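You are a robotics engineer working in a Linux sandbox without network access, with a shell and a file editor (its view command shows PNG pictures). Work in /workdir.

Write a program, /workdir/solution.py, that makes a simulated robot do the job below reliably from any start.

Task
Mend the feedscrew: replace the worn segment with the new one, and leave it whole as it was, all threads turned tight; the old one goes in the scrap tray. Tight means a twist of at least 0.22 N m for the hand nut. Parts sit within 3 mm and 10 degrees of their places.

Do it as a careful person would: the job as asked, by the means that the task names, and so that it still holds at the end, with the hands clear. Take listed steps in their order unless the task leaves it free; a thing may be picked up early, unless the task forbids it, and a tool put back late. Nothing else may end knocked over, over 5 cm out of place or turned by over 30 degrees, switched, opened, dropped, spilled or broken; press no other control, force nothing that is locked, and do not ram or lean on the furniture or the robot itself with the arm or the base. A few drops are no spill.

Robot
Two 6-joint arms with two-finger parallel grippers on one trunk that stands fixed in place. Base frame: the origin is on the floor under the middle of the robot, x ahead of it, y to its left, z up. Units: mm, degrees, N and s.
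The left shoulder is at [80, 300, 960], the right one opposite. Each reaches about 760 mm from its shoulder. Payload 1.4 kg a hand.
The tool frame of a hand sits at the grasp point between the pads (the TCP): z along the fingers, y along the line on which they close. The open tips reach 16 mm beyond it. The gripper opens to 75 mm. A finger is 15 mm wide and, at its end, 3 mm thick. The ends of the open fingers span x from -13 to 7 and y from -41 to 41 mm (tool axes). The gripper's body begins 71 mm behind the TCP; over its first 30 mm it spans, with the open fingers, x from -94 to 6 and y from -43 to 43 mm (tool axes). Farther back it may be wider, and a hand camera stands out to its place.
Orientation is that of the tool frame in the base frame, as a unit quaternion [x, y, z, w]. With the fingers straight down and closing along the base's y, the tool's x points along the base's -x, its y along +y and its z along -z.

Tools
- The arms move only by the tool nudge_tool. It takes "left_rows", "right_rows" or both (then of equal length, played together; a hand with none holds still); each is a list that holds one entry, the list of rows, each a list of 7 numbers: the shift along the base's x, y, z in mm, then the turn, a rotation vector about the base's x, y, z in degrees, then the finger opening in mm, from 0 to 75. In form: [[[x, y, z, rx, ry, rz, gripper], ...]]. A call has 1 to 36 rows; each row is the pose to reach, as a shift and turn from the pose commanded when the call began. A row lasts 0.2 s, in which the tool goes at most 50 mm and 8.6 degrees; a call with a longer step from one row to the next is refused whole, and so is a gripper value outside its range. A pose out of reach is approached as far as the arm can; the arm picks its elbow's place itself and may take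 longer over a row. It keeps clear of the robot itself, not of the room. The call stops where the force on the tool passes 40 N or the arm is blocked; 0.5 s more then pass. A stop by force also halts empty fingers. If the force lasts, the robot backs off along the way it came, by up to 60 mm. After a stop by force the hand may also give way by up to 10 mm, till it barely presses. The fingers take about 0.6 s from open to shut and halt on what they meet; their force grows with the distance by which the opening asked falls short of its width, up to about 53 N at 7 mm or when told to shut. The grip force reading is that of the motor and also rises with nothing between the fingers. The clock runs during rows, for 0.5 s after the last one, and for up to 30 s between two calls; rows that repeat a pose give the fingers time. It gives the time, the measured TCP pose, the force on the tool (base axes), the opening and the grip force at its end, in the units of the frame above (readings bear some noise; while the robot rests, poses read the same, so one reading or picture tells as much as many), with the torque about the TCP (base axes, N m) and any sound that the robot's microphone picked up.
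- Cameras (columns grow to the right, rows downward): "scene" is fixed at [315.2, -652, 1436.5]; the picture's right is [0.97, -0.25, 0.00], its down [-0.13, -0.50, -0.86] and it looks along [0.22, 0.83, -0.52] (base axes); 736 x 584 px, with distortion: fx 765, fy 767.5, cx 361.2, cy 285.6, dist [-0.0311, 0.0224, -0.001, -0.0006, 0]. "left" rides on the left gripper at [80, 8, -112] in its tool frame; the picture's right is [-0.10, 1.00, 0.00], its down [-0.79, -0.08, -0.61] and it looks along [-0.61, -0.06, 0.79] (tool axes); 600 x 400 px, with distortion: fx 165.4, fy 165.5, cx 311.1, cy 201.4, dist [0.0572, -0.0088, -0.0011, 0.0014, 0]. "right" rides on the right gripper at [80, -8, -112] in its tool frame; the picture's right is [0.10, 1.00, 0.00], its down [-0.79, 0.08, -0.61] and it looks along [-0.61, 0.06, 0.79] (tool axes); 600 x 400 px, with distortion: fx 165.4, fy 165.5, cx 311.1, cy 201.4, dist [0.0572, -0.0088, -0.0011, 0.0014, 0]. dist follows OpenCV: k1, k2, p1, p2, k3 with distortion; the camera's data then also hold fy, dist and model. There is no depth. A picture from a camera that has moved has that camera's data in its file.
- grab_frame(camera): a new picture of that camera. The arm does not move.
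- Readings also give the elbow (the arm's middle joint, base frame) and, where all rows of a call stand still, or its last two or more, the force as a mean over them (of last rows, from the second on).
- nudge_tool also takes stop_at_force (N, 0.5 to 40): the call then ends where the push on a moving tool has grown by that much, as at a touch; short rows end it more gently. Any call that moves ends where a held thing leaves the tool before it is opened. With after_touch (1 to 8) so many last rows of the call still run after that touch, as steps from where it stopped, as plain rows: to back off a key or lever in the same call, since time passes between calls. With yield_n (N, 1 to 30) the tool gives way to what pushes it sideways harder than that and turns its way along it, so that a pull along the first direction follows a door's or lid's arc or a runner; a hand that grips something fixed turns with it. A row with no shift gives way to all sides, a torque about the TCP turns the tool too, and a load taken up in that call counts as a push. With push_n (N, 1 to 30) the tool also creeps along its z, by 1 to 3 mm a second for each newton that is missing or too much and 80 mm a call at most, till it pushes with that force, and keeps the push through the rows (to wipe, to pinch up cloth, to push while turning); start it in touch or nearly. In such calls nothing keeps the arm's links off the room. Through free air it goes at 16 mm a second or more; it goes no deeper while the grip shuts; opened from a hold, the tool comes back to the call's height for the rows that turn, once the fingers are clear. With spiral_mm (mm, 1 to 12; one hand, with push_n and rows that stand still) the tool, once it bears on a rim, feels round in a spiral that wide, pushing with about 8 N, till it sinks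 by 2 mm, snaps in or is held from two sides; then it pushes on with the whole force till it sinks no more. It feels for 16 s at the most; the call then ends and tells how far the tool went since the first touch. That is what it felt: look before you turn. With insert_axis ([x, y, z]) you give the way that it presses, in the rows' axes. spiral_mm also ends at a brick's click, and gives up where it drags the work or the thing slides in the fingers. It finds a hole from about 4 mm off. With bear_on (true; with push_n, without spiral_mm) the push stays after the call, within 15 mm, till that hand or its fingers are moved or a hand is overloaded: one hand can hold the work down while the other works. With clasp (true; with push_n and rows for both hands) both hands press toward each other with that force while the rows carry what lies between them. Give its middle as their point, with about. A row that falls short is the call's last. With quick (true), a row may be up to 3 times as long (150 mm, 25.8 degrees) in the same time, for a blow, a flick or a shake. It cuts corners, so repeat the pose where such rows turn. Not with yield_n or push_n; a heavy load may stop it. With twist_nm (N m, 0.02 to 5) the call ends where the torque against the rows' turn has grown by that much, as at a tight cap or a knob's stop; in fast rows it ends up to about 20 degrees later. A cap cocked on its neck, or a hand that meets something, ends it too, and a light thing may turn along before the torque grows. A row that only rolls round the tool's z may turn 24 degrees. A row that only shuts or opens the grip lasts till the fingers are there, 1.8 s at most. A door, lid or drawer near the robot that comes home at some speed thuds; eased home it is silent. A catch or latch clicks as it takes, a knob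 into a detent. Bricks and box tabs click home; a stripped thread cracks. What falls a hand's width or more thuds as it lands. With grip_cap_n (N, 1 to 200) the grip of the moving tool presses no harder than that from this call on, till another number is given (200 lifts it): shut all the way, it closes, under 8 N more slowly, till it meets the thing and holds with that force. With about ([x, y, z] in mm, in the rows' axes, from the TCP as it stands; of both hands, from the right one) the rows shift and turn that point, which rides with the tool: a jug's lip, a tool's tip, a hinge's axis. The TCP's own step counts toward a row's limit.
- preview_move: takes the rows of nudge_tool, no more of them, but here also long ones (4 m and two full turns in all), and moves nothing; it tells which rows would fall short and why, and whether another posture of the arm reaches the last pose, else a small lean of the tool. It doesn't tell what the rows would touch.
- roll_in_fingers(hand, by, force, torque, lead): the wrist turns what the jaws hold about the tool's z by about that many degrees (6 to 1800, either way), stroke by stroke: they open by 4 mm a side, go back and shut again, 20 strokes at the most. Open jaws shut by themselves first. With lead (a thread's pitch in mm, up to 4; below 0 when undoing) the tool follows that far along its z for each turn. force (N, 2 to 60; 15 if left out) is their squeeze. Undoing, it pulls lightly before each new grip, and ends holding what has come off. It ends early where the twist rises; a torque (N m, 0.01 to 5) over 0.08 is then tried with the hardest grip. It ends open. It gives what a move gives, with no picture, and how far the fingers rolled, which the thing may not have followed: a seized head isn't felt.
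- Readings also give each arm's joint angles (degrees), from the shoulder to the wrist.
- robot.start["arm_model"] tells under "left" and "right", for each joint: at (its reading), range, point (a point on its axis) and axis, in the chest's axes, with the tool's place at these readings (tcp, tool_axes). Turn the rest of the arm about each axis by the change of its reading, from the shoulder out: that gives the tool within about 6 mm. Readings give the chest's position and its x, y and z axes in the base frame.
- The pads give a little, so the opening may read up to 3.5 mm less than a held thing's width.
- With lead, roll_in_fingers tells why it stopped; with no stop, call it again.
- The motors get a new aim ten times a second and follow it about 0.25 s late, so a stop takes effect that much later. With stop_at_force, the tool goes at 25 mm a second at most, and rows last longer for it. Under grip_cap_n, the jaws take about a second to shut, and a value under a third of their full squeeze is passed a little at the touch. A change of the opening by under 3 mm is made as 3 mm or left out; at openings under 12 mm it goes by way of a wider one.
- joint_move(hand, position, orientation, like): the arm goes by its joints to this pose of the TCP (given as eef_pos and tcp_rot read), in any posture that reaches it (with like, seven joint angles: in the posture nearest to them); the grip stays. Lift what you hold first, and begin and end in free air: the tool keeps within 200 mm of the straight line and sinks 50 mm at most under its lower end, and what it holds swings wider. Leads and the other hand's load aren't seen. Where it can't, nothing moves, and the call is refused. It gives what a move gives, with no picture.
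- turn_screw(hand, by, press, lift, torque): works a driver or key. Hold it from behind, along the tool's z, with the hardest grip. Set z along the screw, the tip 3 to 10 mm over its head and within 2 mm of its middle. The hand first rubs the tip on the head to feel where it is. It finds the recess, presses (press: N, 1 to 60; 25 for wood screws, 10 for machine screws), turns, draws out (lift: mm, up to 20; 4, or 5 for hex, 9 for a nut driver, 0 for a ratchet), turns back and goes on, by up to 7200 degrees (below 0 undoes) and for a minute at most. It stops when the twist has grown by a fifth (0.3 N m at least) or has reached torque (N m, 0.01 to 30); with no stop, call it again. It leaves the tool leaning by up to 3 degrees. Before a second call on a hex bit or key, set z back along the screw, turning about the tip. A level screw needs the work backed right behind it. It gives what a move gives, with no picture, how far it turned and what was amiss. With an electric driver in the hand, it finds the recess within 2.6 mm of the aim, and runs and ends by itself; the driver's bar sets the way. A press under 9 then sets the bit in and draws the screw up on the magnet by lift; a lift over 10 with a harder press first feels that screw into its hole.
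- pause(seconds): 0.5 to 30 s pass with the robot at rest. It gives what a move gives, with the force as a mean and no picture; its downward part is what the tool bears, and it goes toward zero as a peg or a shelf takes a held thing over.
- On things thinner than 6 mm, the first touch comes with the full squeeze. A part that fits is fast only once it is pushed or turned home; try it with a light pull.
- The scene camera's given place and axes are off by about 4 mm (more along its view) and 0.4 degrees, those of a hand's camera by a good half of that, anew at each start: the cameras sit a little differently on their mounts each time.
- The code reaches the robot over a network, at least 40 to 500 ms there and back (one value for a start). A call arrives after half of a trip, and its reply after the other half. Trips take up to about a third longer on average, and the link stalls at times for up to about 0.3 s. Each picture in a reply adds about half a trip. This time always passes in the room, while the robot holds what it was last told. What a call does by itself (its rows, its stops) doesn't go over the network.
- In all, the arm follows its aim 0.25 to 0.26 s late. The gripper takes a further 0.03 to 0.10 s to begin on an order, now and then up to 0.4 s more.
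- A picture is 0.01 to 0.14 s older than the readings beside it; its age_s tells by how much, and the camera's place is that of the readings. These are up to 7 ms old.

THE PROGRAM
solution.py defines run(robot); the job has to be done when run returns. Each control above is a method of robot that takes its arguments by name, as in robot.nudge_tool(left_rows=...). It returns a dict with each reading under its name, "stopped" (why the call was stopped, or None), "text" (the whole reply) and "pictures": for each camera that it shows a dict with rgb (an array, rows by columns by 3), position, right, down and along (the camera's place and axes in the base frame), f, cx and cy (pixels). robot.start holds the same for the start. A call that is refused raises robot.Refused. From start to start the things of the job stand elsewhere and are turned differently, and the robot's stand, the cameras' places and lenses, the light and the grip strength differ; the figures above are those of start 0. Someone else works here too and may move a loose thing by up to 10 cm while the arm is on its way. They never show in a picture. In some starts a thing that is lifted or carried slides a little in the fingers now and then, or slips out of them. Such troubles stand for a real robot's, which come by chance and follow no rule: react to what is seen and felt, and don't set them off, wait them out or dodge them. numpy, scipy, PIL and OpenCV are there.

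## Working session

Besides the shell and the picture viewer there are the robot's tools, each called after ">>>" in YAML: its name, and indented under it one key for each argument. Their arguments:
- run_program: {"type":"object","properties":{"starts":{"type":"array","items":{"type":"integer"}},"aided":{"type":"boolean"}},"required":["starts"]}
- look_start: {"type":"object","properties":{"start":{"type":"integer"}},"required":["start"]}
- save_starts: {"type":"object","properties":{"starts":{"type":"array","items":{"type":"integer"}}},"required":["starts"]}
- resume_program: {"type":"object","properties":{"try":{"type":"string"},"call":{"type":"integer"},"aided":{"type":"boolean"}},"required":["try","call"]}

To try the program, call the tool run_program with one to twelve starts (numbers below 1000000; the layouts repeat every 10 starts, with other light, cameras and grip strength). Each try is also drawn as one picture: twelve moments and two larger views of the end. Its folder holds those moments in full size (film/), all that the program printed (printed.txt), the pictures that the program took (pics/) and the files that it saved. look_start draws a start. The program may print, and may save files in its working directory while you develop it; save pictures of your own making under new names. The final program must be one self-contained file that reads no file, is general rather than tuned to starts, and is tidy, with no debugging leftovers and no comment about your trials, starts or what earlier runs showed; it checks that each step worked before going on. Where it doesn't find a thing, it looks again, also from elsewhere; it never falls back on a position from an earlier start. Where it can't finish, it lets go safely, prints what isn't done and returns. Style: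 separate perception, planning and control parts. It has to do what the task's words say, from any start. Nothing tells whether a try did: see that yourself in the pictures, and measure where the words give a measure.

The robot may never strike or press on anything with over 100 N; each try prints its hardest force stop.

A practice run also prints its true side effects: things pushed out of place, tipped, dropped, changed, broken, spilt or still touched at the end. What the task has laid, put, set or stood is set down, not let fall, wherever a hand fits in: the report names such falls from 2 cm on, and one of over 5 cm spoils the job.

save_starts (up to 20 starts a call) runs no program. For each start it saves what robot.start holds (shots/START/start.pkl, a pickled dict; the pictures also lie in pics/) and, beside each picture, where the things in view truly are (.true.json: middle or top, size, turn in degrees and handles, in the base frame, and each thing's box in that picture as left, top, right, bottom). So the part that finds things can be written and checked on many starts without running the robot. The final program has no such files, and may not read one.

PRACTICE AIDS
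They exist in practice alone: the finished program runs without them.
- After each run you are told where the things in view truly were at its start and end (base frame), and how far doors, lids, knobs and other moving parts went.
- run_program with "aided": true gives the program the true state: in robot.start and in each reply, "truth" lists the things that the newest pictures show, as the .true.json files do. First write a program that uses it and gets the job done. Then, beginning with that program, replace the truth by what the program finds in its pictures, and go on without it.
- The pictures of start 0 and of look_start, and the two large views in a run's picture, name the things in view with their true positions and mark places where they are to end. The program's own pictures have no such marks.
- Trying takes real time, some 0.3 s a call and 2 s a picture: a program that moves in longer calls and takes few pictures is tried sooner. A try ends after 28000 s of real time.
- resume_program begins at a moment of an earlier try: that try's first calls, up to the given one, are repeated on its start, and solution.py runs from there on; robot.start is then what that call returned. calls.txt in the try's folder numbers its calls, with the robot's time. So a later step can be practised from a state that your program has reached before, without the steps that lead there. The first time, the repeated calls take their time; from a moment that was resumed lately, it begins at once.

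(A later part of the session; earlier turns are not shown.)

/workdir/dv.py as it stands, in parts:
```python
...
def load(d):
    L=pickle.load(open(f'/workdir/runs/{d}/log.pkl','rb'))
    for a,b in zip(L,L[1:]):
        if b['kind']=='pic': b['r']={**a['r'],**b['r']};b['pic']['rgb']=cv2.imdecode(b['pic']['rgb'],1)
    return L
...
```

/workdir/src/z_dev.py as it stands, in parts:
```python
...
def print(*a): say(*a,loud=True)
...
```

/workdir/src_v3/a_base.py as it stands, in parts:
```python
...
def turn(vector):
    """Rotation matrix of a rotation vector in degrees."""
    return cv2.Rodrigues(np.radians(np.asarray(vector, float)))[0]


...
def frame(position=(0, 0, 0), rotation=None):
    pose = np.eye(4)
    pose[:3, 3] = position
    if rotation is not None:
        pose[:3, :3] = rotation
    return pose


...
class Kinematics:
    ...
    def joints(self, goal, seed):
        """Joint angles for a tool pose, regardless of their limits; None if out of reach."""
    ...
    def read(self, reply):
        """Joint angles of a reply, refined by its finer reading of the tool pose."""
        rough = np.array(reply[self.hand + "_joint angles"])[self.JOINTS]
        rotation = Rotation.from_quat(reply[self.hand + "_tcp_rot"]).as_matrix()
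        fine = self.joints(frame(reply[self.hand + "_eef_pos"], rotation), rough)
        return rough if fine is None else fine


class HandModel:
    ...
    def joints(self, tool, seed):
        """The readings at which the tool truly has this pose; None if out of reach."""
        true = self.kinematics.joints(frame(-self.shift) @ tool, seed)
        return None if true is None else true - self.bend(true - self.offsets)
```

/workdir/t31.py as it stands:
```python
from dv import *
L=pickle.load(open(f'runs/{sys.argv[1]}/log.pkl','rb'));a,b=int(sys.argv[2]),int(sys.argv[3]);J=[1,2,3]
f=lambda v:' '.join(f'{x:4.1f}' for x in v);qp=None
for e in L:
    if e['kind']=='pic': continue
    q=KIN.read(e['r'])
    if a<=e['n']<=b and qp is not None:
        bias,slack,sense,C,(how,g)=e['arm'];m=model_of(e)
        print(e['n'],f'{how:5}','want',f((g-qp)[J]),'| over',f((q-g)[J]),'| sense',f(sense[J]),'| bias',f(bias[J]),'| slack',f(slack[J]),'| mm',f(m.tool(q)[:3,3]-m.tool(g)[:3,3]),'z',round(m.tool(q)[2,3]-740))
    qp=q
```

```bash
cd /workdir; python t31.py 039_start54 428 506 | cut -c1-200
```

```text
428 free  want -8.0 -1.5  9.5 | over  0.2  0.8 -0.5 | sense -1.0 -1.0  1.0 | bias  0.1 -0.3 -0.0 | slack  0.8  0.5  0.9 | mm -1.5  4.1 -6.1 z 84
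429 free  want -42.7 65.5  5.0 | over -0.1  0.3 -1.1 | sense  1.0  1.0 -1.0 | bias  0.1 -0.4  0.0 | slack  0.8  0.6  0.9 | mm  1.9  1.3  0.4 z 81
431 free  want 10.0  2.7 -11.8 | over -0.2  0.7 -1.0 | sense  1.0  1.0 -1.0 | bias  0.1 -0.5  0.2 | slack  0.8  0.5  0.8 | mm -0.6  0.1  0.0 z 41
432 free  want  6.6 -0.1 -5.9 | over -0.8  0.2  0.1 | sense  1.0 -1.0 -1.0 | bias  0.1 -0.6  0.4 | slack  0.8  0.5  0.7 | mm  0.5  0.8  2.9 z 22
433 shake want  0.8 -0.2 -0.1 | over -0.4  0.2 -0.0 | sense  0.0  0.0  0.0 | bias  0.2 -0.6  0.4 | slack  0.9  0.5  0.7 | mm  0.3  0.7  3.2 z 22
434 shake want  0.4 -0.2  0.0 | over -0.5  0.1  0.2 | sense  0.0  0.0  0.0 | bias  0.4 -0.6  0.4 | slack  0.9  0.5  0.7 | mm  0.3  0.6  3.1 z 22
435 shake want  0.5 -0.1 -0.2 | over -0.5  0.1  0.3 | sense  0.0  0.0  0.0 | bias  0.6 -0.6  0.3 | slack  0.9  0.5  0.7 | mm  0.2  0.5  3.0 z 22
436 shake want  0.5 -0.1 -0.3 | over -0.5  0.1  0.4 | sense  0.0  0.0  0.0 | bias  0.8 -0.7  0.2 | slack  0.9  0.5  0.7 | mm  0.2  0.6  2.7 z 21
437 shake want  0.5 -0.1 -0.4 | over -0.5  0.3 -0.4 | sense  0.0  0.0  0.0 | bias  1.0 -0.7 -0.0 | slack  0.9  0.5  0.7 | mm  0.6  0.8  2.8 z 22
438 grip  want  0.0 -0.1  0.0 | over  0.3 -0.4 -0.6 | sense  0.0  0.0  0.0 | bias  1.2 -0.8  0.1 | slack  0.9  0.5  0.7 | mm  4.1 -0.8 -0.3 z 21
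439 free  want -17.5 -3.4 20.6 | over  0.8 -0.4 -0.2 | sense -1.0 -1.0  1.0 | bias  1.2 -0.8  0.1 | slack  0.9  0.5  0.7 | mm  0.9 -0.7 -3.4 z 83
440 free  want -1.8 -10.9 -11.6 | over  0.7 -0.4  0.5 | sense -1.0 -1.0 -1.0 | bias  1.0 -0.7  0.2 | slack  1.0  0.4  0.7 | mm -0.3  0.7 -2.7 z 139
442 free  want -2.6 -13.7 15.3 | over  1.1 -0.3  0.7 | sense -1.0 -1.0  1.0 | bias  0.9 -0.6  0.1 | slack  1.1  0.4  0.8 | mm -1.5  1.0 -6.0 z 197
443 free  want  9.8 -11.7 -0.2 | over  0.8  0.9  6.2 | sense  1.0 -1.0  1.0 | bias  0.8 -0.6 -0.0 | slack  1.2  0.3  0.7 | mm -23.3 15.5 -25.4 z 175
444 free  want -0.5  0.1 -7.8 | over  0.3  0.0  4.2 | sense -1.0  1.0 -1.0 | bias  0.8 -0.6 -0.0 | slack  1.2  0.3  0.7 | mm -12.0  9.8 -12.6 z 182
445 touch want -3.1  4.8 -6.3 | over  0.9 -0.3 -2.8 | sense -1.0  1.0 -1.0 | bias  0.8 -0.6 -0.0 | slack  1.2  0.3  0.7 | mm 10.1 -2.4  2.2 z 192
446 touch want -3.5  1.4  2.1 | over  2.3 -0.5 -0.8 | sense -1.0  1.0  1.0 | bias  0.8 -0.6 -0.0 | slack  1.2  0.3  0.7 | mm  4.3 -2.1 -11.5 z 191
447 push  want  1.7 -2.0 -0.6 | over  2.0 -1.8 -4.0 | sense -1.0  1.0 -1.0 | bias  0.8 -0.6 -0.0 | slack  1.2  0.3  0.7 | mm 20.0 -5.8  7.9 z 201
448 push  want -2.8  0.3  6.3 | over  2.5 -1.5 -2.9 | sense -1.0  1.0 -1.0 | bias  0.8 -0.6 -0.0 | slack  1.2  0.3  0.7 | mm 15.8 -3.1 -1.4 z 202
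449 free  want -14.8 13.1  2.2 | over  2.0 -2.1 -8.6 | sense -1.0  1.0  1.0 | bias  0.8 -0.6 -0.0 | slack  1.2  0.3  0.7 | mm 28.7 -23.7 26.9 z 244
450 free  want  5.3 31.9 -25.7 | over -0.3  0.1 -0.0 | sense  1.0 -1.0 -1.0 | bias  0.8 -0.6 -0.0 | slack  1.2  0.3  0.7 | mm  0.2 -0.3  1.2 z 85
452 free  want 19.6  1.9 -21.0 | over -0.7  0.2 -2.7 | sense  1.0  1.0 -1.0 | bias  0.8 -0.6 -0.0 | slack  1.2  0.3  0.7 | mm  9.1 -2.9 10.6 z 35
453 touch want  3.4 -0.3  0.2 | over -1.0 -0.7 -3.4 | sense  1.0 -1.0  1.0 | bias  0.8 -0.6 -0.0 | slack  1.2  0.3  0.7 | mm 18.1 -6.8 17.1 z 35
454 grip  want -0.0 -0.1  0.1 | over  0.8  0.1  2.6 | sense  1.0 -1.0  1.0 | bias  0.8 -0.6 -0.0 | slack  1.2  0.3  0.7 | mm -10.6  3.8 -12.1 z 23
455 free  want -21.1 -1.9 22.7 | over -1.3 -0.0  2.4 | sense -1.0 -1.0  1.0 | bias  0.8 -0.6 -0.0 | slack  1.2  0.3  0.7 | mm -4.2  1.8  1.1 z 89
456 grip  want  0.0 -0.1  0.1 | over -0.1  0.1  0.0 | sense -1.0 -1.0  1.0 | bias  0.8 -0.6 -0.0 | slack  1.2  0.3  0.7 | mm -0.3  0.0  0.1 z 89
457 free  want  4.9 -5.2  3.2 | over  1.7 -0.4  0.3 | sense  1.0 -1.0  1.0 | bias  0.8 -0.6 -0.0 | slack  1.2  0.3  0.7 | mm -3.1 -1.9 -8.2 z 73
459 free  want  9.8  1.6 -13.1 | over  1.3 -0.5  0.1 | sense  1.0  1.0 -1.0 | bias  0.5 -0.5 -0.1 | slack  1.0  0.3  0.7 | mm -1.4 -0.9 -5.8 z 35
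460 free  want  5.2  0.5 -6.6 | over -1.1  0.5  0.4 | sense  1.0  1.0 -1.0 | bias  0.3 -0.4 -0.1 | slack  0.9  0.3  0.7 | mm -1.5 -0.6  3.5 z 23
461 shake want  1.1 -0.5 -0.4 | over -0.4  0.7 -1.3 | sense  0.0  0.0  0.0 | bias  0.5 -0.4 -0.2 | slack  1.0  0.3  0.7 | mm  0.4 -1.7  3.4 z 23
462 shake want  0.4 -0.7  1.3 | over -0.5  0.4 -1.0 | sense  0.0  0.0  0.0 | bias  0.7 -0.6  0.1 | slack  1.0  0.3  0.7 | mm  0.9 -2.2  3.5 z 23
463 shake want  0.5 -0.4  1.0 | over -0.5  0.2 -0.4 | sense  0.0  0.0  0.0 | bias  0.9 -0.8  0.4 | slack  1.0  0.3  0.7 | mm  1.1 -1.9  3.2 z 22
464 shake want  0.5 -0.2  0.4 | over -0.5  0.3 -0.6 | sense  0.0  0.0  0.0 | bias  1.1 -0.8  0.5 | slack  1.0  0.3  0.7 | mm  1.1 -1.8  3.2 z 22
465 shake want  0.5 -0.3  0.6 | over -0.4  0.3 -0.6 | sense  0.0  0.0  0.0 | bias  1.3 -0.9  0.7 | slack  1.0  0.3  0.7 | mm  1.1 -2.0  3.2 z 22
466 grip  want  0.0 -0.1  0.1 | over  0.5 -1.1  0.4 | sense  0.0  0.0  0.0 | bias  1.4 -1.0  1.0 | slack  1.0  0.3  0.7 | mm  4.7 -2.2  0.3 z 23
467 free  want -17.8 -2.0 19.6 | over  1.6 -0.8  1.7 | sense -1.0 -1.0  1.0 | bias  1.4 -1.0  1.0 | slack  1.0  0.3  0.7 | mm -3.5  1.4 -9.6 z 78
468 free  want -9.6 -7.1 12.4 | over  0.9 -0.2  1.0 | sense -1.0 -1.0  1.0 | bias  1.2 -0.8  0.7 | slack  1.2  0.2  0.6 | mm -2.8  2.2 -7.0 z 134
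470 free  want -2.8 -14.6 15.3 | over  0.8  0.2  0.1 | sense -1.0 -1.0  1.0 | bias  1.0 -0.8  0.6 | slack  1.2  0.2  0.4 | mm -0.9  3.1 -7.2 z 197
471 free  want 10.8 -13.0  1.0 | over  0.6  1.1  6.9 | sense  1.0 -1.0  1.0 | bias  0.9 -0.8  0.5 | slack  1.2  0.2  0.4 | mm -27.0 12.7 -27.3 z 175
472 free  want -0.1 -0.3 -8.2 | over  0.7  0.3  1.9 | sense  1.0 -1.0 -1.0 | bias  0.9 -0.8  0.5 | slack  1.2  0.2  0.4 | mm -6.6  6.5 -11.9 z 184
473 touch want -2.0  2.4 -3.0 | over  1.0 -0.7  2.2 | sense -1.0  1.0 -1.0 | bias  0.9 -0.8  0.2 | slack  1.2  0.2  0.6 | mm -3.6  3.1 -8.7 z 183
474 push  want  1.3 -0.6 -3.5 | over  0.8 -1.1 -1.3 | sense -1.0  1.0 -1.0 | bias  0.9 -0.8  0.2 | slack  1.2  0.2  0.6 | mm 10.1  1.8  4.0 z 189
475 push  want -1.4  0.2  2.7 | over  1.2 -0.8 -1.6 | sense -1.0  1.0 -1.0 | bias  0.9 -0.8  0.2 | slack  1.2  0.2  0.6 | mm 12.8 13.6  0.7 z 192
476 touch want -4.0  1.1  4.2 | over  1.7 -0.0  0.3 | sense -1.0  1.0  1.0 | bias  0.9 -0.8  0.2 | slack  1.2  0.2  0.6 | mm  3.6 17.5 -12.8 z 191
477 push  want  1.1 -0.8 -2.2 | over  1.4 -1.7 -9.3 | sense -1.0  1.0 -1.0 | bias  0.9 -0.8  0.2 | slack  1.2  0.2  0.6 | mm 34.4 -11.0 26.8 z 220
478 free  want -15.6 14.3  1.6 | over  2.7 -2.3 -8.5 | sense -1.0  1.0  1.0 | bias  0.9 -0.8  0.2 | slack  1.2  0.2  0.6 | mm 30.8 -11.3 24.4 z 259
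479 free  want  4.7 31.5 -18.2 | over  1.5  0.9 -0.9 | sense  1.0 -1.0 -1.0 | bias  0.9 -0.8  0.2 | slack  1.2  0.2  0.6 | mm -7.2  0.8 -10.2 z 75
480 free  want -1.5 -0.9  0.9 | over -0.0  0.6 -0.4 | sense -1.0 -1.0  1.0 | bias  0.7 -0.9  0.3 | slack  1.0  0.3  0.5 | mm -2.9 -0.6 -1.5 z 83
482 free  want 19.2  1.4 -20.4 | over  0.7  0.2 -2.6 | sense  1.0 -1.0 -1.0 | bias  0.7 -0.9  0.3 | slack  1.0  0.3  0.5 | mm  3.7 -3.0  2.4 z 28
483 touch want  1.9 -0.3  0.1 | over -0.5  0.2 -2.7 | sense  1.0 -1.0 -1.0 | bias  0.7 -0.9  0.3 | slack  1.0  0.3  0.5 | mm  8.1 -3.6  9.2 z 27
484 grip  want -0.0 -0.1  0.1 | over  0.6  0.1  0.3 | sense  1.0 -1.0 -1.0 | bias  0.7 -0.9  0.3 | slack  1.0  0.3  0.5 | mm -3.7  0.3 -4.5 z 23
485 free  want -21.4 -1.8 22.9 | over -1.3  0.7  1.6 | sense -1.0 -1.0  1.0 | bias  0.7 -0.9  0.3 | slack  1.0  0.3  0.5 | mm -6.3  3.7 -0.7 z 87
486 grip  want  0.0 -0.1  0.1 | over -0.0  0.1 -0.0 | sense -1.0 -1.0  1.0 | bias  0.9 -1.0  0.1 | slack  0.9  0.4  0.4 | mm -0.3  0.0  0.0 z 87
487 free  want  2.3 -2.5  2.3 | over -0.0  0.6  0.7 | sense  1.0 -1.0  1.0 | bias  0.9 -1.0  0.1 | slack  0.9  0.4  0.4 | mm -5.6  2.6 -4.4 z 77
489 free  want 12.1  1.9 -15.0 | over  0.1  0.2  1.7 | sense  1.0  1.0 -1.0 | bias  0.9 -1.1 -0.0 | slack  0.9  0.4  0.3 | mm -6.6  2.8 -5.6 z 35
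490 free  want  7.3 -0.1 -9.0 | over -3.8  0.5  5.7 | sense  1.0 -1.0 -1.0 | bias  0.8 -1.1 -0.3 | slack  0.9  0.4  0.5 | mm -8.7  4.3  5.0 z 24
491 shake want  3.8 -0.5 -5.7 | over -3.4  1.2  3.8 | sense  0.0  0.0  0.0 | bias  0.8 -1.1 -0.3 | slack  0.9  0.4  0.5 | mm -8.9  4.9  4.7 z 24
492 shake want  3.4 -1.2 -3.8 | over -3.2  1.4  3.2 | sense  0.0  0.0  0.0 | bias  0.8 -1.1 -0.3 | slack  0.9  0.4  0.5 | mm -9.3  4.4  4.8 z 24
493 grip  want  0.0 -0.1  0.1 | over  0.0  0.1 -0.1 | sense  0.0  0.0  0.0 | bias  0.8 -1.1 -0.3 | slack  0.9  0.4  0.5 | mm -0.3  0.1 -0.1 z 24
494 free  want -20.7 -2.8 23.2 | over  0.9 -1.4 -0.2 | sense -1.0 -1.0  1.0 | bias  0.8 -1.1 -0.3 | slack  0.9  0.4  0.5 | mm  9.1 -0.4  3.0 z 91
495 free  want  2.4  0.9 -4.0 | over  1.2 -0.9  0.4 | sense  1.0  1.0 -1.0 | bias  0.7 -0.9 -0.3 | slack  1.0  0.3  0.5 | mm  2.9  1.9 -3.3 z 80
497 free  want 11.8  3.0 -15.3 | over  0.5 -0.9  0.7 | sense  1.0  1.0 -1.0 | bias  0.5 -0.7 -0.3 | slack  0.9  0.4  0.5 | mm  3.9  1.9 -0.9 z 40
498 free  want  7.0  1.0 -8.1 | over -0.8 -0.1  0.2 | sense  1.0  1.0 -1.0 | bias  0.4 -0.6 -0.4 | slack  0.8  0.5  0.6 | mm  3.4  1.6  4.0 z 23
499 shake want  0.8  0.1 -0.2 | over -0.3 -0.1 -0.6 | sense  0.0  0.0  0.0 | bias  0.6 -0.6 -0.5 | slack  0.9  0.5  0.7 | mm  4.6  1.0  3.7 z 23
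500 shake want  0.3  0.1  0.6 | over -0.2  0.0 -1.0 | sense  0.0  0.0  0.0 | bias  0.7 -0.5 -0.3 | slack  0.9  0.5  0.7 | mm  4.2  0.1  3.7 z 23
501 shake want  0.2 -0.0  1.0 | over -0.2  0.1 -1.0 | sense  0.0  0.0  0.0 | bias  0.8 -0.5  0.0 | slack  0.9  0.5  0.7 | mm  3.9  0.0  3.6 z 23
502 shake want  0.2 -0.1  1.0 | over -0.2  0.1 -1.0 | sense  0.0  0.0  0.0 | bias  0.9 -0.5  0.3 | slack  0.9  0.5  0.7 | mm  4.0  0.0  3.6 z 23
503 shake want  0.2 -0.1  1.0 | over -0.2  0.0 -0.9 | sense  0.0  0.0  0.0 | bias  1.0 -0.4  0.6 | slack  0.9  0.5  0.7 | mm  4.0 -0.1  3.6 z 23
504 grip  want -0.0 -0.1  0.1 | over  0.3 -0.2 -0.4 | sense  0.0  0.0  0.0 | bias  1.1 -0.4  0.9 | slack  0.9  0.5  0.7 | mm  1.4 -1.4 -0.0 z 23
505 free  want -20.5 -2.1 22.3 | over  1.7 -0.8  1.2 | sense -1.0 -1.0  1.0 | bias  1.1 -0.4  0.9 | slack  0.9  0.5  0.7 | mm -2.8  0.8 -9.1 z 79
506 free  want -5.1 -13.0 15.8 | over  0.6  0.0  1.1 | sense -1.0 -1.0  1.0 | bias  0.8 -0.3  0.7 | slack  1.1  0.4  0.5 | mm -4.5  1.5 -6.9 z 132
```

```bash
cd /workdir; python - <<'E'
from dv import *
L=pickle.load(open('runs/039_start54/log.pkl','rb'))
for e in L:
    if e['n'] in (490,491): print(e['r']['text'][:1500]);print([np.round(r,1).tolist() for r in e['kw']['left_rows'][0]][:5])
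print(vars(KIN).keys())
E
sed -n 1,221p src/a_base.py
```

```text
time_s: 1267.2
left_eef_pos: [368.2, 179.1, 753.3]
left_tcp_rot: [0.14, 0.915, -0.048, 0.375]
left_contact_force: [-1.6, 1.1, 2.2]
left_moment: [-0.15, 0.07, -0.1]
left_width: 74.4
left_gripper_force: 0.0
left_joint angles: [23.6, 24.8, 0.0, 154.2, -43.2, 95.3, 4.0]
left_elbow: [180.0, 247.8, 1200.3]
right_eef_pos: [314.4, -299.2, 1034.8]
right_tcp_rot: [-0.003, 0.997, 0.003, 0.076]
right_contact_force: [0.2, -0.3, -0.8]
right_moment: [0.06, -0.02, 0.02]
right_width: 75.0
right_gripper_force: 0.1
right_joint angles: [0.0, -1.0, 0.0, 92.1, 80.2, 89.7, -0.2]
right_elbow: [75.9, -300.0, 1223.9]
left joints allow a turn about the tool's z of: [130.0, -120.0]
chest position: [-0.3, -0.0, 960.0]
chest axes: [[1.0, 0.0, 0.0001], [0.0, 1.0, 0.0], [-0.0001, 0.0, 1.0]]
stops so far: 1, the hardest at 40 N
stopped in row 4 (left hand): the force on the tool passed its limit at 40 N (the readings are from after the stop); the commanded pose is now the measured one
[[-3.8, 2.6, -7.8, 0.7, 1.0, -0.3, 75.0], [-1.7, 1.7, -15.0, 0.6, 0.2, -0.4, 75.0], [-0.3, 1.1, -19.7, 0.5, -0.3, -0.4, 75.0], [6.3, -1.8, -19.3, 0.1, -1.3, -0.5, 75.0], [6.3, -1.8, -19.3, 0.1, -1.3, -0.5, 75.0]]
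time_s: 1268.4
left_eef_pos: [368.0, 179.7, 752.8]
left_tcp_rot: [0.138, 0.913, -0.052, 0.38]
left_contact_force: [-0.8, -0.3, 1.4]
left_moment: [0.05, 0.12, 0.06]
left_width: 74.8
left_gripper_force: 0.2
left_joint angles: [23.3, 25.2, 0.0, 154.9, -44.9, 94.9, 4.1]
left_elbow: [182.2, 247.9, 1198.9]
right_eef_pos: [314.5, -299.2, 1034.8]
right_tcp_rot: [-0.003, 0.997, 0.003, 0.076]
right_contact_force: [-0.3, -0.3, -0.3]
right_moment: [0.05, 0.06, -0.02]
right_width: 75.0
right_gripper_force: 0.0
right_joint angles: [0.0, -1.0, 0.0, 92.1, 80.2, 89.7, -0.2]
right_elbow: [75.9, -300.0, 1223.9]
left joints allow a turn about the tool's z of: [130.0, -120.0]
chest position: [-0.2, -0.0, 960.0]
chest axes: [[1.0, 0.0, 0.0], [0.0, 1.0, 0.0], [0.0, 0.0, 1.0]]
stops so far: 2, the hardest at 49 N
stopped in row 3 (left hand): the force on the tool passed its limit at 49 N (the readings are from after the stop); the commanded pose is now the measured one
[[12.2, -3.6, -13.8, -0.6, -1.2, 0.7, 75.0], [17.7, -4.5, 1.1, -2.1, -3.7, -0.5, 75.0], [12.8, -3.7, -12.3, -0.8, -1.5, 0.6, 75.0], [17.2, -4.4, -0.4, -1.9, -3.5, -0.4, 75.0], [13.3, -3.8, -10.9, -0.9, -1.7, 0.5, 75.0]]
dict_keys(['hand', 'side', 'home', 'limits', 'points', 'axes', 'tool'])
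"""Replace the worn segment of a feedscrew that stands on its mandrel.

The left arm does the job with its fingers tilted outward. It first calibrates itself on
the mandrel, then unscrews the hand nut, lays the parts above the worn segment on the
table, puts the worn one in the scrap tray, stacks everything again and tightens the nut.
If the tray is beyond its reach, the right arm takes the worn segment there at the end.

Units are mm, degrees, N and s. A pose is a 4 x 4 matrix in the base frame. A part's own
frame sits in the middle of its underside, with x toward its white dot.
"""
import copy
import itertools
from dataclasses import dataclass

import cv2
import numpy as np
from scipy.ndimage import gaussian_filter1d, map_coordinates
from scipy.spatial.transform import Rotation

# ======================================================================================
# Dimensions and geometry
# ======================================================================================

TABLE = 740.0                 # height of the bench
FARTHEST = 710.0              # no arm reaches a thing that stands farther ahead
PLATE_HALF, PLATE_TOP = 65.0, 16.8
STACK_FOOT, SHOULDER, STUD_TOP = 28.0, 155.0, 172.0     # over the mandrel's underside
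SEGMENTS, SEGMENT_HEIGHT = 4, 28.3
COLLAR_HEIGHT = 16.0
COLLAR_SEAT = STACK_FOOT + SEGMENTS * SEGMENT_HEIGHT
NUT_SEAT = COLLAR_SEAT + COLLAR_HEIGHT
NUT_LOOSE, NUT_PITCH = NUT_SEAT + 8.0, 1.25     # the nut's height at the start of its thread
DOT_RADIUS = 13.0
TRAY_HALF, TRAY_FLOOR, TRAY_RIM = (60.0, 50.0), 4.0, 26.5
OPEN = 75.0
UP = np.array([0.0, 0.0, 1.0])


class Trouble(Exception):
    """A step could not be done."""


def turn(vector):
    """Rotation matrix of a rotation vector in degrees."""
    return cv2.Rodrigues(np.radians(np.asarray(vector, float)))[0]


def turn_vector(matrix):
    return np.degrees(Rotation.from_matrix(matrix[:3, :3]).as_rotvec())


def frame(position=(0, 0, 0), rotation=None):
    pose = np.eye(4)
    pose[:3, 3] = position
    if rotation is not None:
        pose[:3, :3] = rotation
    return pose


def upright(x, y, z, yaw=0.0):
    return frame((x, y, z), turn((0, 0, yaw)))


def nudge(six):
    """Pose of a shift (first three numbers) and a turn (last three)."""
    return frame(six[:3], turn(six[3:]))


def inverse(pose):
    return frame(-pose[:3, :3].T @ pose[:3, 3], pose[:3, :3].T)


def carry(pose, points):
    return np.asarray(points, float) @ pose[:3, :3].T + pose[:3, 3]


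def raised(pose, height):
    return frame(height * UP) @ pose


def between(first, second, share):
    swing = turn_vector(second[:3, :3] @ first[:3, :3].T)
    return frame(first[:3, 3] + share * (second[:3, 3] - first[:3, 3]),
                 turn(share * swing) @ first[:3, :3])


def unit(vectors):
    return vectors / np.maximum(np.linalg.norm(vectors, axis=-1, keepdims=True), 1e-9)


def heading(azimuth):
    return np.array([np.cos(np.radians(azimuth)), np.sin(np.radians(azimuth)), 0.0])


def bearing(vector):
    return np.degrees(np.arctan2(vector[1], vector[0]))


def wrap(angle):
    return (angle + 180.0) % 360.0 - 180.0


def yaw_of(pose):
    return bearing(pose[:3, 0])


def apart(first, second):
    """Distance of two poses along the table."""
    return np.linalg.norm(first[:2, 3] - second[:2, 3])


def hand_pose(position, azimuth, tilt):
    """Tool pose with the fingers tilted from straight down toward an azimuth."""
    return frame(position, turn((0, 0, azimuth)) @ turn((0, -tilt, 0)) @ np.diag([-1.0, 1, -1]))


def azimuth_of(tool):
    return bearing(tool[:3, 1]) - 90.0


def solve(residuals, spread, guess=None, noise=1.0, outlier=np.inf, steps=4):
    """Robust least squares with a zero-mean prior; gives the optimum and its information."""
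    spread = np.asarray(spread, float)
    x = np.zeros(len(spread)) if guess is None else np.array(guess, float)
    for _ in range(steps):
        r = residuals(x)
        slope = np.array([residuals(x + step) - r for step in 0.01 * np.eye(len(x))]).T / 0.01
        weight = 1 / (1 + (r / outlier) ** 2) / noise ** 2
        information = slope.T @ (weight[:, None] * slope) + np.diag(spread ** -2.0)
        x -= np.linalg.solve(information, slope.T @ (weight * r) + x / spread ** 2)
    return x, information


class Kinematics:
    """The arm as its motors read it."""

    JOINTS = [0, 1, 3, 4, 5, 6]
    LEAST_ELBOW = 22.0      # a straighter arm misreads the force on its tool

    def __init__(self, start, hand):
        model = start["arm_model"][hand]
        self.hand, self.side = hand, 1 if hand == "left" else -1
        chest = frame(start["chest position"], np.array(start["chest axes"]).T)
        self.home = np.array(model["at"])[self.JOINTS]
        self.limits = np.array(model["range"], float)[self.JOINTS]
        self.limits[2, 0] = max(self.limits[2, 0], self.LEAST_ELBOW)
        self.points = carry(chest, np.array(model["point"])[self.JOINTS])
        self.axes = unit(np.array(model["axis"])[self.JOINTS] @ chest[:3, :3].T)
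        tool_axes = chest[:3, :3] @ np.array(model["tool_axes"]).T
        self.tool = frame(carry(chest, model["tcp"]), Rotation.from_matrix(tool_axes).as_matrix())

    def chain(self, joints):
        """Tool pose, and a point on each joint's axis with its direction."""
        rotation, shift, points, axes = np.eye(3), np.zeros(3), [], []
        for point, axis, angle in zip(self.points, self.axes, joints - self.home):
            points.append(rotation @ point + shift)
            axes.append(rotation @ axis)
            rotation = rotation @ turn(axis * angle)
            shift = points[-1] - rotation @ point
        return frame(shift, rotation) @ self.tool, np.array(points), np.array(axes)

    def pose(self, joints):
        return self.chain(joints)[0]

    def joints(self, goal, seed):
        """Joint angles for a tool pose, regardless of their limits; None if out of reach."""
        joints = np.array(seed, float)
        for _ in range(30):
            tool, points, axes = self.chain(joints)
            swing = cv2.Rodrigues(goal[:3, :3] @ tool[:3, :3].T)[0].ravel()
            error = np.r_[goal[:3, 3] - tool[:3, 3], 200 * swing]
            if error @ error < 1e-3:
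                return joints
            slope = np.vstack([np.cross(axes, tool[:3, 3] - points).T, 200 * axes.T])
            step = np.degrees(np.linalg.solve(slope.T @ slope + 9 * np.eye(6), slope.T @ error))
            joints += step * min(1.0, 25 / np.abs(step).max())
            joints[2] = max(joints[2], 0.5 * self.LEAST_ELBOW)
        return None

    def room(self, joints):
        """How far the joints are from their nearest limit."""
        return min((joints - self.limits[:, 0]).min(), (self.limits[:, 1] - joints).min())

    def read(self, reply):
        """Joint angles of a reply, refined by its finer reading of the tool pose."""
        rough = np.array(reply[self.hand + "_joint angles"])[self.JOINTS]
        rotation = Rotation.from_quat(reply[self.hand + "_tcp_rot"]).as_matrix()
        fine = self.joints(frame(reply[self.hand + "_eef_pos"], rotation), rough)
        return rough if fine is None else fine


class HandModel:
    """Where the tool and its camera truly are, given the joint readings."""

    LEFT_MOUNT = frame((79.6, 8.2, -111.5), turn((-28.46, -31.34, 91.75)))
    SAG_ARMS = np.array([np.inf, 400, 400, 100, 100, np.inf])
    USUAL_SAG = np.array([0, 0.25, 0.6, 0.6, 0.5, 0])

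    def __init__(self, kinematics):
        self.kinematics = kinematics
        self.offsets, self.sag = np.zeros(6), np.zeros(6)
        self.shift = np.zeros(3)
        side = kinematics.side
        self.mount = self.usual_mount = np.diag([1, side, 1, 1]) @ self.LEFT_MOUNT @ np.diag([side, 1, 1, 1])

    def bend(self, joints):
        """True joint angles less their readings: an offset and a sag under the hand's weight."""
        tool, points, axes = self.kinematics.chain(joints)
        moments = (np.cross(carry(tool, (0, 0, -150)) - points, -UP) * axes).sum(1)
        return self.offsets + self.sag * moments / self.SAG_ARMS

    def tool(self, joints):
        return frame(self.shift) @ self.kinematics.pose(joints + self.bend(joints))

    def camera(self, joints):
        return self.tool(joints) @ self.mount

    def joints(self, tool, seed):
        """The readings at which the tool truly has this pose; None if out of reach."""
        true = self.kinematics.joints(frame(-self.shift) @ tool, seed)
        return None if true is None else true - self.bend(true - self.offsets)
```

```bash
cd /workdir; cat src/e_plan.py
```

```text
# ======================================================================================
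# Planning
# ======================================================================================

FINGER_CORNER = np.array([7.0, 0.0, 16.0])      # lowest point of the tilted fingers (tool frame)
USUAL_TILT = 35.0
HOVER = 65.0                                    # height over a grasp from which the table is viewed
ENTRY = STUD_TOP + 8.0                          # height at which a part passes over the stud
RAISED_JOINTS = np.array([0.0, 0, 92, 80, 90, 0])
OVERVIEWS = {"left": [hand_pose((300, 400, 1030), 20, 22), hand_pose((330, 250, 1030), -10, 22),
                      hand_pose((320, 110, 1030), -36, 22)],
             "right": [hand_pose((330, -250, 1030), 10, 22), hand_pose((320, -110, 1030), 36, 22)]}
# Views of the mandrel for the calibration: azimuth from outward, tilt, distance back, height.
CALIBRATION_VIEWS = [(0, 27, 80, 220), (-50, 30, 80, 205), (-30, 45, 90, 145), (0, 35, 85, 190),
                     (0, 35, 170, 130), (30, 45, 90, 145), (50, 30, 80, 205)]


@dataclass(eq=False)
class Thing:
    """A part of the job and what is known of it."""

    name: str
    kind: Kind
    pose: np.ndarray
    where: str              # "stack", "table", "hand", "tray" or "lost"
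    seat: float = 0.0       # height of its place over the mandrel's underside
    level: float = 0.0      # the height that it has while on the stack

    def tilt(self):
        """Tilt of the fingers at which the gripper's body clears the stud with the part seated."""
        under_stud = max(STUD_TOP - self.seat - self.kind.corner_height, 77.0)
        return float(np.clip(np.degrees(np.arccos(77.0 / under_stud)), USUAL_TILT, 57.0))


def grasp_pose(kind, pose, azimuth, tilt):
    """Tool pose at which the pads cover the sides of an upright part."""
    tool = hand_pose((0, 0, 0), azimuth, tilt)
    corner = pose[:3, 3] + kind.grip_height(azimuth - yaw_of(pose)) * UP - 0.5 * heading(azimuth)
    return frame(corner - tool[:3, :3] @ FINGER_CORNER) @ tool


def grip_of(kind, pose, azimuth, tilt):
    """A part's pose in the frame of the tool that grasps it so."""
    return inverse(grasp_pose(kind, pose, azimuth, tilt)) @ pose


def stand_off(mandrel, azimuth, tilt, back=85.0, height=None):
    """Tool pose from which the camera sees the plate and the stack."""
    height = 190 - 3.5 * (tilt - USUAL_TILT) if height is None else height
    return hand_pose(np.r_[mandrel[:2, 3], TABLE + height] - back * heading(azimuth), azimuth, tilt)


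def tilt_of(tool):
    return np.degrees(np.arctan2(tool[:3, 2] @ heading(azimuth_of(tool)), -tool[2, 2]))


class Planner:
    """Chooses poses and ways that the arm reaches and that keep clear of the things."""

    MARGIN = 3.5            # degrees left to each joint's limit
    LEAST_ELBOW = 34.0
    CAMERA = np.array([90, 8, -125])
    TRUNK = [-40, 10], [126, 86]        # heights over the arm's base, and the camera's least distance ahead
    # The gripper as balls in the tool's frame: x, y, z and radius.
    BODY = np.array([[x, y, -90, 22] for x in (-75, -45, -15) for y in (-25, 25)]
                    + [[-43, 0, -130, 42], [-43, 0, -180, 42], [*CAMERA, 17], [60, 5, -125, 10],
                       [30, 0, -125, 15]], float)
    FINGER = np.array([[3, 2, 12, 4], [-5, 4, -8, 11], [-12, 9, -35, 19], [2, 18, -62, 12]], float)

    def __init__(self, model):
        self.model, self.side = model, model.kinematics.side
        self.base = model.kinematics.points[0]
        self.overviews = OVERVIEWS[model.kinematics.hand]
        self.free_table = FreeTable()
        self.mandrel = None
        self.things = []

    def adopt(self, other):
        """Take over what the other arm knows of the bench."""
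        self.free_table, self.mandrel, self.things = other.free_table, other.mandrel, other.things

    def outward(self, pose):
        """Azimuth from the arm's base to a pose."""
        return bearing(pose[:3, 3] - self.base)

    def reach(self, tool, seed=None):
        """Joint readings for a tool pose, or None if it is not well within reach."""
        if seed is None:
            seed = np.array([-self.side * self.outward(tool), 15, 110, 35, 90, 0])
        joints = self.model.joints(tool, seed)
        if joints is None or self.model.kinematics.room(joints) < self.MARGIN or joints[2] < self.LEAST_ELBOW:
            return None
        ahead, _, above = carry(self.model.kinematics.pose(joints), self.CAMERA * [1, self.side, 1]) - self.base
        return joints if ahead > np.interp(above, *self.TRUNK) else None

    def posts(self, but=(), stack=True):
        """The things as upright cylinders: x, y, radius and top."""
        posts = [(*thing.pose[:2, 3], thing.kind.radius, TABLE + thing.kind.height)
                 for thing in self.things if thing.where == "table" and thing not in but]
        if self.mandrel is not None:
            tiles = [(x, y, 0) for x, y in itertools.product(PLATE_HALF * np.array([-3, -1, 1, 3]) / 4, repeat=2)]
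            posts += [(x, y, 0.36 * PLATE_HALF, TABLE + PLATE_TOP) for x, y, _ in carry(self.mandrel, tiles)]
            if stack:
                posts.append((*self.mandrel[:2, 3], SEGMENT.radius + 1, TABLE + STUD_TOP + 18))
        return np.array(posts, float).reshape(-1, 4)

    def balls(self, joints, opening, load=None):
        """The forearm, the hand and its load as balls: x, y, z and radius."""
        tool = self.model.tool(joints)
        axes = self.model.kinematics.chain(joints)[1]
        balls = [self.BODY * [1, self.side, 1, 1]]
        balls += [(self.FINGER + [0, opening / 2, 0, 0]) * [1, side, 1, 1] for side in (-1, 1)]
        if load is not None:
            kind, grip = load
            rim = [(kind.radius - 6) * heading(a) + 6 * UP for a in range(0, 360, 45)]
            balls.append(np.c_[carry(grip, rim), np.full(len(rim), 6.0)])
        balls = np.vstack(balls)
        arm = np.c_[[axes[4], axes[3], (axes[3] + axes[2]) / 2], [48, 48, 45]]
        return np.vstack([np.c_[carry(tool, balls[:, :3]), balls[:, 3]], arm])

    @staticmethod
    def gap(balls, posts):
        """Least distance between balls and cylinders."""
        aside = np.linalg.norm(balls[:, None, :2] - posts[:, :2], axis=2) - posts[:, 2]
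        above = balls[:, None, 2] - posts[:, 3]
        outside = np.hypot(np.maximum(aside, 0), np.maximum(above, 0))
        return (outside - balls[:, 3:]).min(initial=np.inf)

    def clear(self, tools, posts, opening=OPEN, load=None, least=10.0):
        """Whether all these tool poses are within reach and clear of the cylinders."""
        joints = None
        for tool in tools:
            joints = self.reach(tool, joints)
            if joints is None:
                return False
            balls = self.balls(joints, opening, load)
            if self.gap(balls, posts) < least or (balls[:len(self.BODY)] @ [0, 0, 1, -1]).min() < TABLE + 5:
                return False
        return True

    def route(self, start, goal, opening, load):
        """Joint waypoints from start to goal that keep clear of the table and the things."""
        posts = np.vstack([self.posts(), [0, 0, 1e4, TABLE]])

        def gap(joints):
            return self.gap(self.balls(joints, opening, load), posts)

        def lifted(joints, height, back):
            tool = self.model.tool(joints)
            shift = max(height - tool[2, 3], 0) * UP - back * heading(self.outward(tool))
            return self.reach(frame(shift) @ tool, joints) if shift.any() else joints

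        wanted, best = min(25.0, gap(start) - 1, gap(goal) - 1), (-np.inf, [goal])
        detours = [(0, 0, 0)] + [(TABLE + h, a, b) for h in (110, 160, 225, 260)
                                 for a, b in ((0, 0), (50, 0), (0, 50), (50, 50))]
        for height, first_back, last_back in detours:
            way = [start, lifted(start, height, first_back), lifted(goal, height, last_back), goal]
            if any(joints is None for joints in way):
                continue
            least = min(gap(joints) for a, b in zip(way, way[1:])
                        for joints in np.linspace(a, b, 2 + int(np.abs(b - a).max() / 2.5)))
            if least >= wanted:
                return way[1:]
            best = max(best, (least, way[1:]), key=lambda option: option[0])
        if best[0] < min(wanted, 5.0):
            raise Trouble("no clear way for the arm")
        return best[1]

    def azimuths(self, pose, most=60):
        """Hand azimuths at a place, the easiest first."""
        return [self.outward(pose) + d for d in sorted(range(-most, most + 1, 5), key=abs)]

    def awkwardness(self, thing, pose, azimuth, ahead=0.0):
        """Cost of a grasp: its swing from outward plus an angle, and how poorly it holds."""
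        swing = wrap(azimuth - self.outward(pose) - ahead)
        return swing ** 2 + thing.kind.unsteadiness(azimuth - yaw_of(pose)) ** 2

    def on_shaft(self, height, yaw=None):
        """Pose of a part on the mandrel's axis."""
        return self.mandrel @ upright(0, 0, height, 0 if yaw is None else yaw - yaw_of(self.mandrel))

    def fits_mandrel(self, thing, grip, yaw):
        """Whether a part held so can be put on or taken off the mandrel at this yaw."""
        tools = [upright(*self.mandrel[:2, 3], TABLE + height, yaw) @ inverse(grip)
                 for height in (ENTRY + 10, thing.seat)]
        azimuth = azimuth_of(tools[0])
        return (abs(wrap(azimuth - self.outward(self.mandrel))) <= 50
                and self.clear(tools + [stand_off(self.mandrel, azimuth, tilt_of(tools[0]))],
                               self.posts(stack=False)))

    def stack_grasp(self, thing):
        """Azimuth and tilt at which to take a part off the mandrel."""
        seated = self.on_shaft(thing.seat)
        azimuths = sorted(self.azimuths(seated, 45), key=lambda a: self.awkwardness(thing, seated, a))
        for tilt, azimuth in itertools.product(thing.tilt() + np.array([0, 5, 10]), azimuths):
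            if self.fits_mandrel(thing, grip_of(thing.kind, seated, azimuth, tilt), yaw_of(seated)):
                return azimuth, tilt
        raise Trouble(f"the {thing.name} is out of reach on the mandrel")

    def can_grasp(self, thing, pose, azimuth, tilt, least=10.0):
        tool = grasp_pose(thing.kind, pose, azimuth, tilt)
        return self.clear([raised(tool, HOVER), tool], self.posts(but=[thing]), least=least)

    def mounting_grasp(self, thing, pose):
        """Azimuth and tilt of a grasp on the table that also puts the part on the mandrel; or None."""
        outward = self.outward(self.mandrel)
        swing = wrap(yaw_of(self.mandrel) - yaw_of(pose))

        def cost(azimuth):
            at_mandrel = wrap(azimuth + swing - outward) if thing.kind.keyed else 0
            return self.awkwardness(thing, pose, azimuth) + at_mandrel ** 2

        for tilt in thing.tilt() + np.array([0, 5]):
            for azimuth in sorted(self.azimuths(pose), key=cost):
                grip = grip_of(thing.kind, pose, azimuth, tilt)
                yaw = yaw_of(pose) + (swing if thing.kind.keyed else outward - azimuth)
                if self.fits_mandrel(thing, grip, yaw) and self.can_grasp(thing, pose, azimuth, tilt):
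                    return azimuth, tilt
        return None

    def table_grasp(self, thing, ahead=0.0, tilts=(30, 20, 40, 10, 48)):
        """Azimuth and tilt of a grasp on the table, as near as may be to outward plus an angle; or None."""
        options = sorted(itertools.product(self.azimuths(thing.pose, 80), tilts), key=lambda option: (
            self.awkwardness(thing, thing.pose, option[0], ahead) + 3 * (option[1] - 30) ** 2))
        for least, (azimuth, tilt) in itertools.product((10.0, 2.0), options):
            if self.can_grasp(thing, thing.pose, azimuth, tilt, least):
                return azimuth, tilt
        return None

    def free_spots(self, thing):
        """Bare places on the table, clear of the other things, the handiest first."""
        posts = self.posts(but=[thing])
        spots = []
        for radius, azimuth in itertools.product(range(280, 561, 20), range(-60, 46, 3)):
            spot = frame(np.r_[self.base[:2], TABLE] + radius * heading(self.side * azimuth))
            bare = self.free_table.room_at(spot[:3, 3]) - thing.kind.radius
            spare = (np.linalg.norm(posts[:, :2] - spot[:2, 3], axis=1) - posts[:, 2]).min() - thing.kind.radius
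            if bare > 18 and spare > 25:
                cost = (apart(spot, self.mandrel) + 0.7 * abs(radius - 430)
                        + 5 * max(45 - bare, 0) + 5 * max(62 - spare, 0))
                spots.append((cost, spot))
        return [spot for _, spot in sorted(spots, key=lambda option: option[0])]

    def can_lay(self, thing, grip, pose):
        tool = pose @ inverse(grip)
        return self.clear([raised(tool, HOVER), tool], self.posts(but=[thing]), least=14)

    def parking(self, thing, grip, keep_open, preferred):
        """A pose on the table for a held part that leaves tool poses free; at a preferred spot if it can."""
        lanes = [self.balls(joints, OPEN) for joints in map(self.reach, keep_open) if joints is not None]
        spots = self.free_spots(thing)
        for spot in itertools.chain(filter(preferred, spots), spots):
            post = np.array([[*spot[:2, 3], thing.kind.radius, TABLE + thing.kind.height]])
            if any(self.gap(lane, post) < 25 for lane in lanes):
                continue
            for azimuth in self.azimuths(spot, 30)[::3]:
                pose = spot @ upright(0, 0, 0, azimuth - azimuth_of(inverse(grip)))
                if self.can_lay(thing, grip, pose):
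                    return pose
        raise Trouble(f"no free place on the table for the {thing.name}")

    def swing_to_mount(self, thing, spot):
        """The turn after which a part at this spot would face the hand as it must on the mandrel."""
        if not thing.kind.keyed:
            return 0.0
        return wrap(yaw_of(self.mandrel) - self.outward(self.mandrel) + self.outward(spot) - yaw_of(thing.pose))

    def staging(self, thing, grip, held_azimuth):
        """A pose on the table for a held part from which it is nearer to being mounted."""
        best = None
        for spot in self.free_spots(thing)[:120:3]:
            swing = self.swing_to_mount(thing, spot)
            if self.mounting_grasp(thing, spot @ upright(0, 0, 0, yaw_of(thing.pose) + swing)) is None:
                continue
            for azimuth in sorted(self.azimuths(spot), key=lambda a: abs(wrap(a - held_azimuth - swing))):
                pose = spot @ upright(0, 0, 0, azimuth - azimuth_of(inverse(grip)))
                left = abs(wrap(azimuth - held_azimuth - swing)) if thing.kind.keyed else 0
                if self.can_lay(thing, grip, pose):
                    if left < 45:
                        return pose
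                    best = min(best or (left, pose), (left, pose), key=lambda option: option[0])
                    break
        if best is None:
            raise Trouble(f"no free place on the table to turn the {thing.name}")
        return best[1]

    def into_tray(self, grip, tray):
        """Tool pose at which a part held so stands in the tray; None if that is out of reach."""
        toward = unit(np.r_[self.base[:2] - tray.pose[:2, 3], 0])
        for nearer, azimuth in itertools.product((0, 8), self.azimuths(tray.pose, 40)):
            spot = np.r_[tray.pose[:2, 3], TABLE + TRAY_FLOOR] + nearer * toward
            tool = upright(*spot, azimuth - azimuth_of(inverse(grip))) @ inverse(grip)
            if self.clear([raised(tool, HOVER), tool], self.posts(but=[tray])):
                return tool
        return None

    def scrapping_grasp(self, thing, tray):
        """Azimuth and tilt of a grasp on the table that also puts the part in the tray; or None."""
        for tilt in (35, 42, 48, 25, 15):
            grasp = self.table_grasp(thing, tilts=[tilt])
            if grasp is not None and self.into_tray(grip_of(thing.kind, thing.pose, *grasp), tray) is not None:
                return grasp
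        return None

    def tray_view(self, tool, load):
        """Tool pose from which the tray shows under a held part, given the pose in the tray."""
        for back in (40, 60, 20, 0):
            view = frame(110 * UP - back * heading(azimuth_of(tool))) @ tool
            if self.clear([view], self.posts(), load=load):
                return view
        return raised(tool, HOVER)

    def calibration_views(self):
        """Tool poses round the mandrel, farther back where it is hard to reach."""
        for swing, tilt, back, height in CALIBRATION_VIEWS:
            azimuth = self.outward(self.mandrel) + swing
            tools = [stand_off(self.mandrel, azimuth, tilt, back + more, height) for more in (0, 50, 100)]
            yield from itertools.islice((t for t in tools if self.clear([t], self.posts(), least=20)), 1)

    def viewpoints(self, place):
        """Tool poses from which to search round a place: from three sides, then from high up."""
        for swing in (0, -35, 35):
            azimuth = self.outward(place) + swing
            tools = [hand_pose(np.r_[place[:2, 3], TABLE + height] - back * heading(azimuth), azimuth, tilt)
                     for height, back, tilt in ((200, 30, 20), (180, 60, 30), (240, 90, 28))]
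            yield from itertools.islice((t for t in tools if self.clear([t], self.posts(), least=25)), 1)
        yield from self.overviews

    def stroke(self, tilt):
        """The least and the greatest azimuth through which the hand can turn the nut."""
        outward, ends = self.outward(self.mandrel), []
        for side in (-1, 1):
            angle = 0
            while angle < 60 and self.clear(
                    [grasp_pose(NUT, self.on_shaft(height), outward + side * (angle + 5), tilt)
                     for height in (NUT_SEAT, NUT_LOOSE + 8)], self.posts(stack=False)):
                angle += 5
            ends.append(outward + side * angle)
        if ends[1] - ends[0] < 20:
            raise Trouble("there is no room to turn the nut")
        return ends
```

```bash
cd /workdir; python - <<'E'
from dv import *
L=pickle.load(open('runs/039_start54/log.pkl','rb'))
print(KIN.limits)
prev=None
for e in L:
    if e['kind']=='pic': continue
    if e['n'] in (452,453,482,483,489,490,491,492,497,498):
        C=e['arm'][3];q=KIN.read(e['r'])
        print(e['n'],'meas',q)
        for r in e['kw']['left_rows'][0][:5] if e['n'] in (490,491,492) else e['kw']['left_rows'][0][-1:]:
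            P=frame(C[:3,3]+r[:3],turn(r[3:6])@C[:3,:3])
            print('    ',KIN.joints(P,q),P[:3,3])
E
```

```text
[[-148.  173.]
 [ -88.  118.]
 [  22.  175.]
 [ -88.   88.]
 [   2.  178.]
 [-118.  118.]]
452 meas [ 21.2  26.  155.3 -51.9  90.3  -1.2]
     [ 19.9  28.7 155.  -50.   87.5  -1.2] [372.2 180.2 745.6]
453 meas [ 20.7  28.4 154.3 -55.1  89.2  -1.2]
     [ 19.9  31.3 154.2 -51.1  87.5  -1.2] [371.9 180.3 736.3]
482 meas [ 21.2  27.5 154.9 -51.8  89.5  -1.3]
     [ 19.7  28.6 153.5 -49.6  88.   -1.5] [382.7 179.6 749.9]
483 meas [ 20.7  29.  154.8 -54.4  88.8  -1.5]
     [ 19.7  31.2 153.4 -52.1  88.   -1.5] [382.2 179.8 741.8]
489 meas [ 23.5  21.3 153.8 -39.8  95.    4. ]
     [ 23.2  23.  153.1 -41.9  95.2   4.2] [378.4 176.3 764.2]
490 meas [ 23.5  24.8 154.2 -43.1  95.3   4. ]
     [ 23.   24.5 153.2 -42.4  95.    3.7] [374.6 178.9 756.4]
     [ 23.1  27.4 153.2 -46.1  95.1   3.6] [376.7 178.  749.2]
     [ 23.2  29.4 153.1 -48.5  95.2   3.5] [378.1 177.4 744.5]
     [ 23.2  30.3 152.3 -49.7  95.3   3.4] [384.8 174.6 744.9]
     [ 23.2  30.3 152.3 -49.7  95.3   3.4] [384.8 174.6 744.9]
491 meas [ 23.2  25.2 154.9 -45.   94.9   4. ]
     [ 23.4  30.9 152.  -48.4  95.6   4.4] [380.4 175.5 739.5]
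     [ 22.5  28.1 153.3 -49.9  93.9   3.3] [385.9 174.6 754.4]
     [ 23.3  30.6 152.1 -48.6  95.4   4.3] [381.  175.4 741. ]
     [ 22.6  28.4 153.2 -49.7  94.    3.4] [385.4 174.7 752.9]
     [ 23.2  30.3 152.3 -48.7  95.3   4.2] [381.5 175.3 742.4]
492 meas [ 23.4  25.4 155.1 -45.6  95.    4.1]
     [ 23.4  30.9 152.  -48.4  95.6   4.4] [380.4 175.5 739.5]
     [ 22.5  28.1 153.3 -49.9  93.9   3.3] [385.9 174.6 754.4]
     [ 23.3  30.6 152.1 -48.6  95.4   4.3] [381.  175.4 741. ]
     [ 22.6  28.4 153.2 -49.7  94.    3.4] [385.4 174.7 752.9]
     [ 23.2  30.3 152.3 -48.7  95.3   4.2] [381.5 175.3 742.4]
497 meas [ 22.8  21.4 153.  -40.8  94.8   3.4]
     [ 22.9  22.3 153.6 -42.5  94.8   3. ] [379.  177.7 767.1]
498 meas [ 22.9  27.6 153.8 -48.6  94.7   3.2]
     [ 22.9  29.7 153.9 -50.   94.8   3. ] [376.8 178.6 744.1]
```

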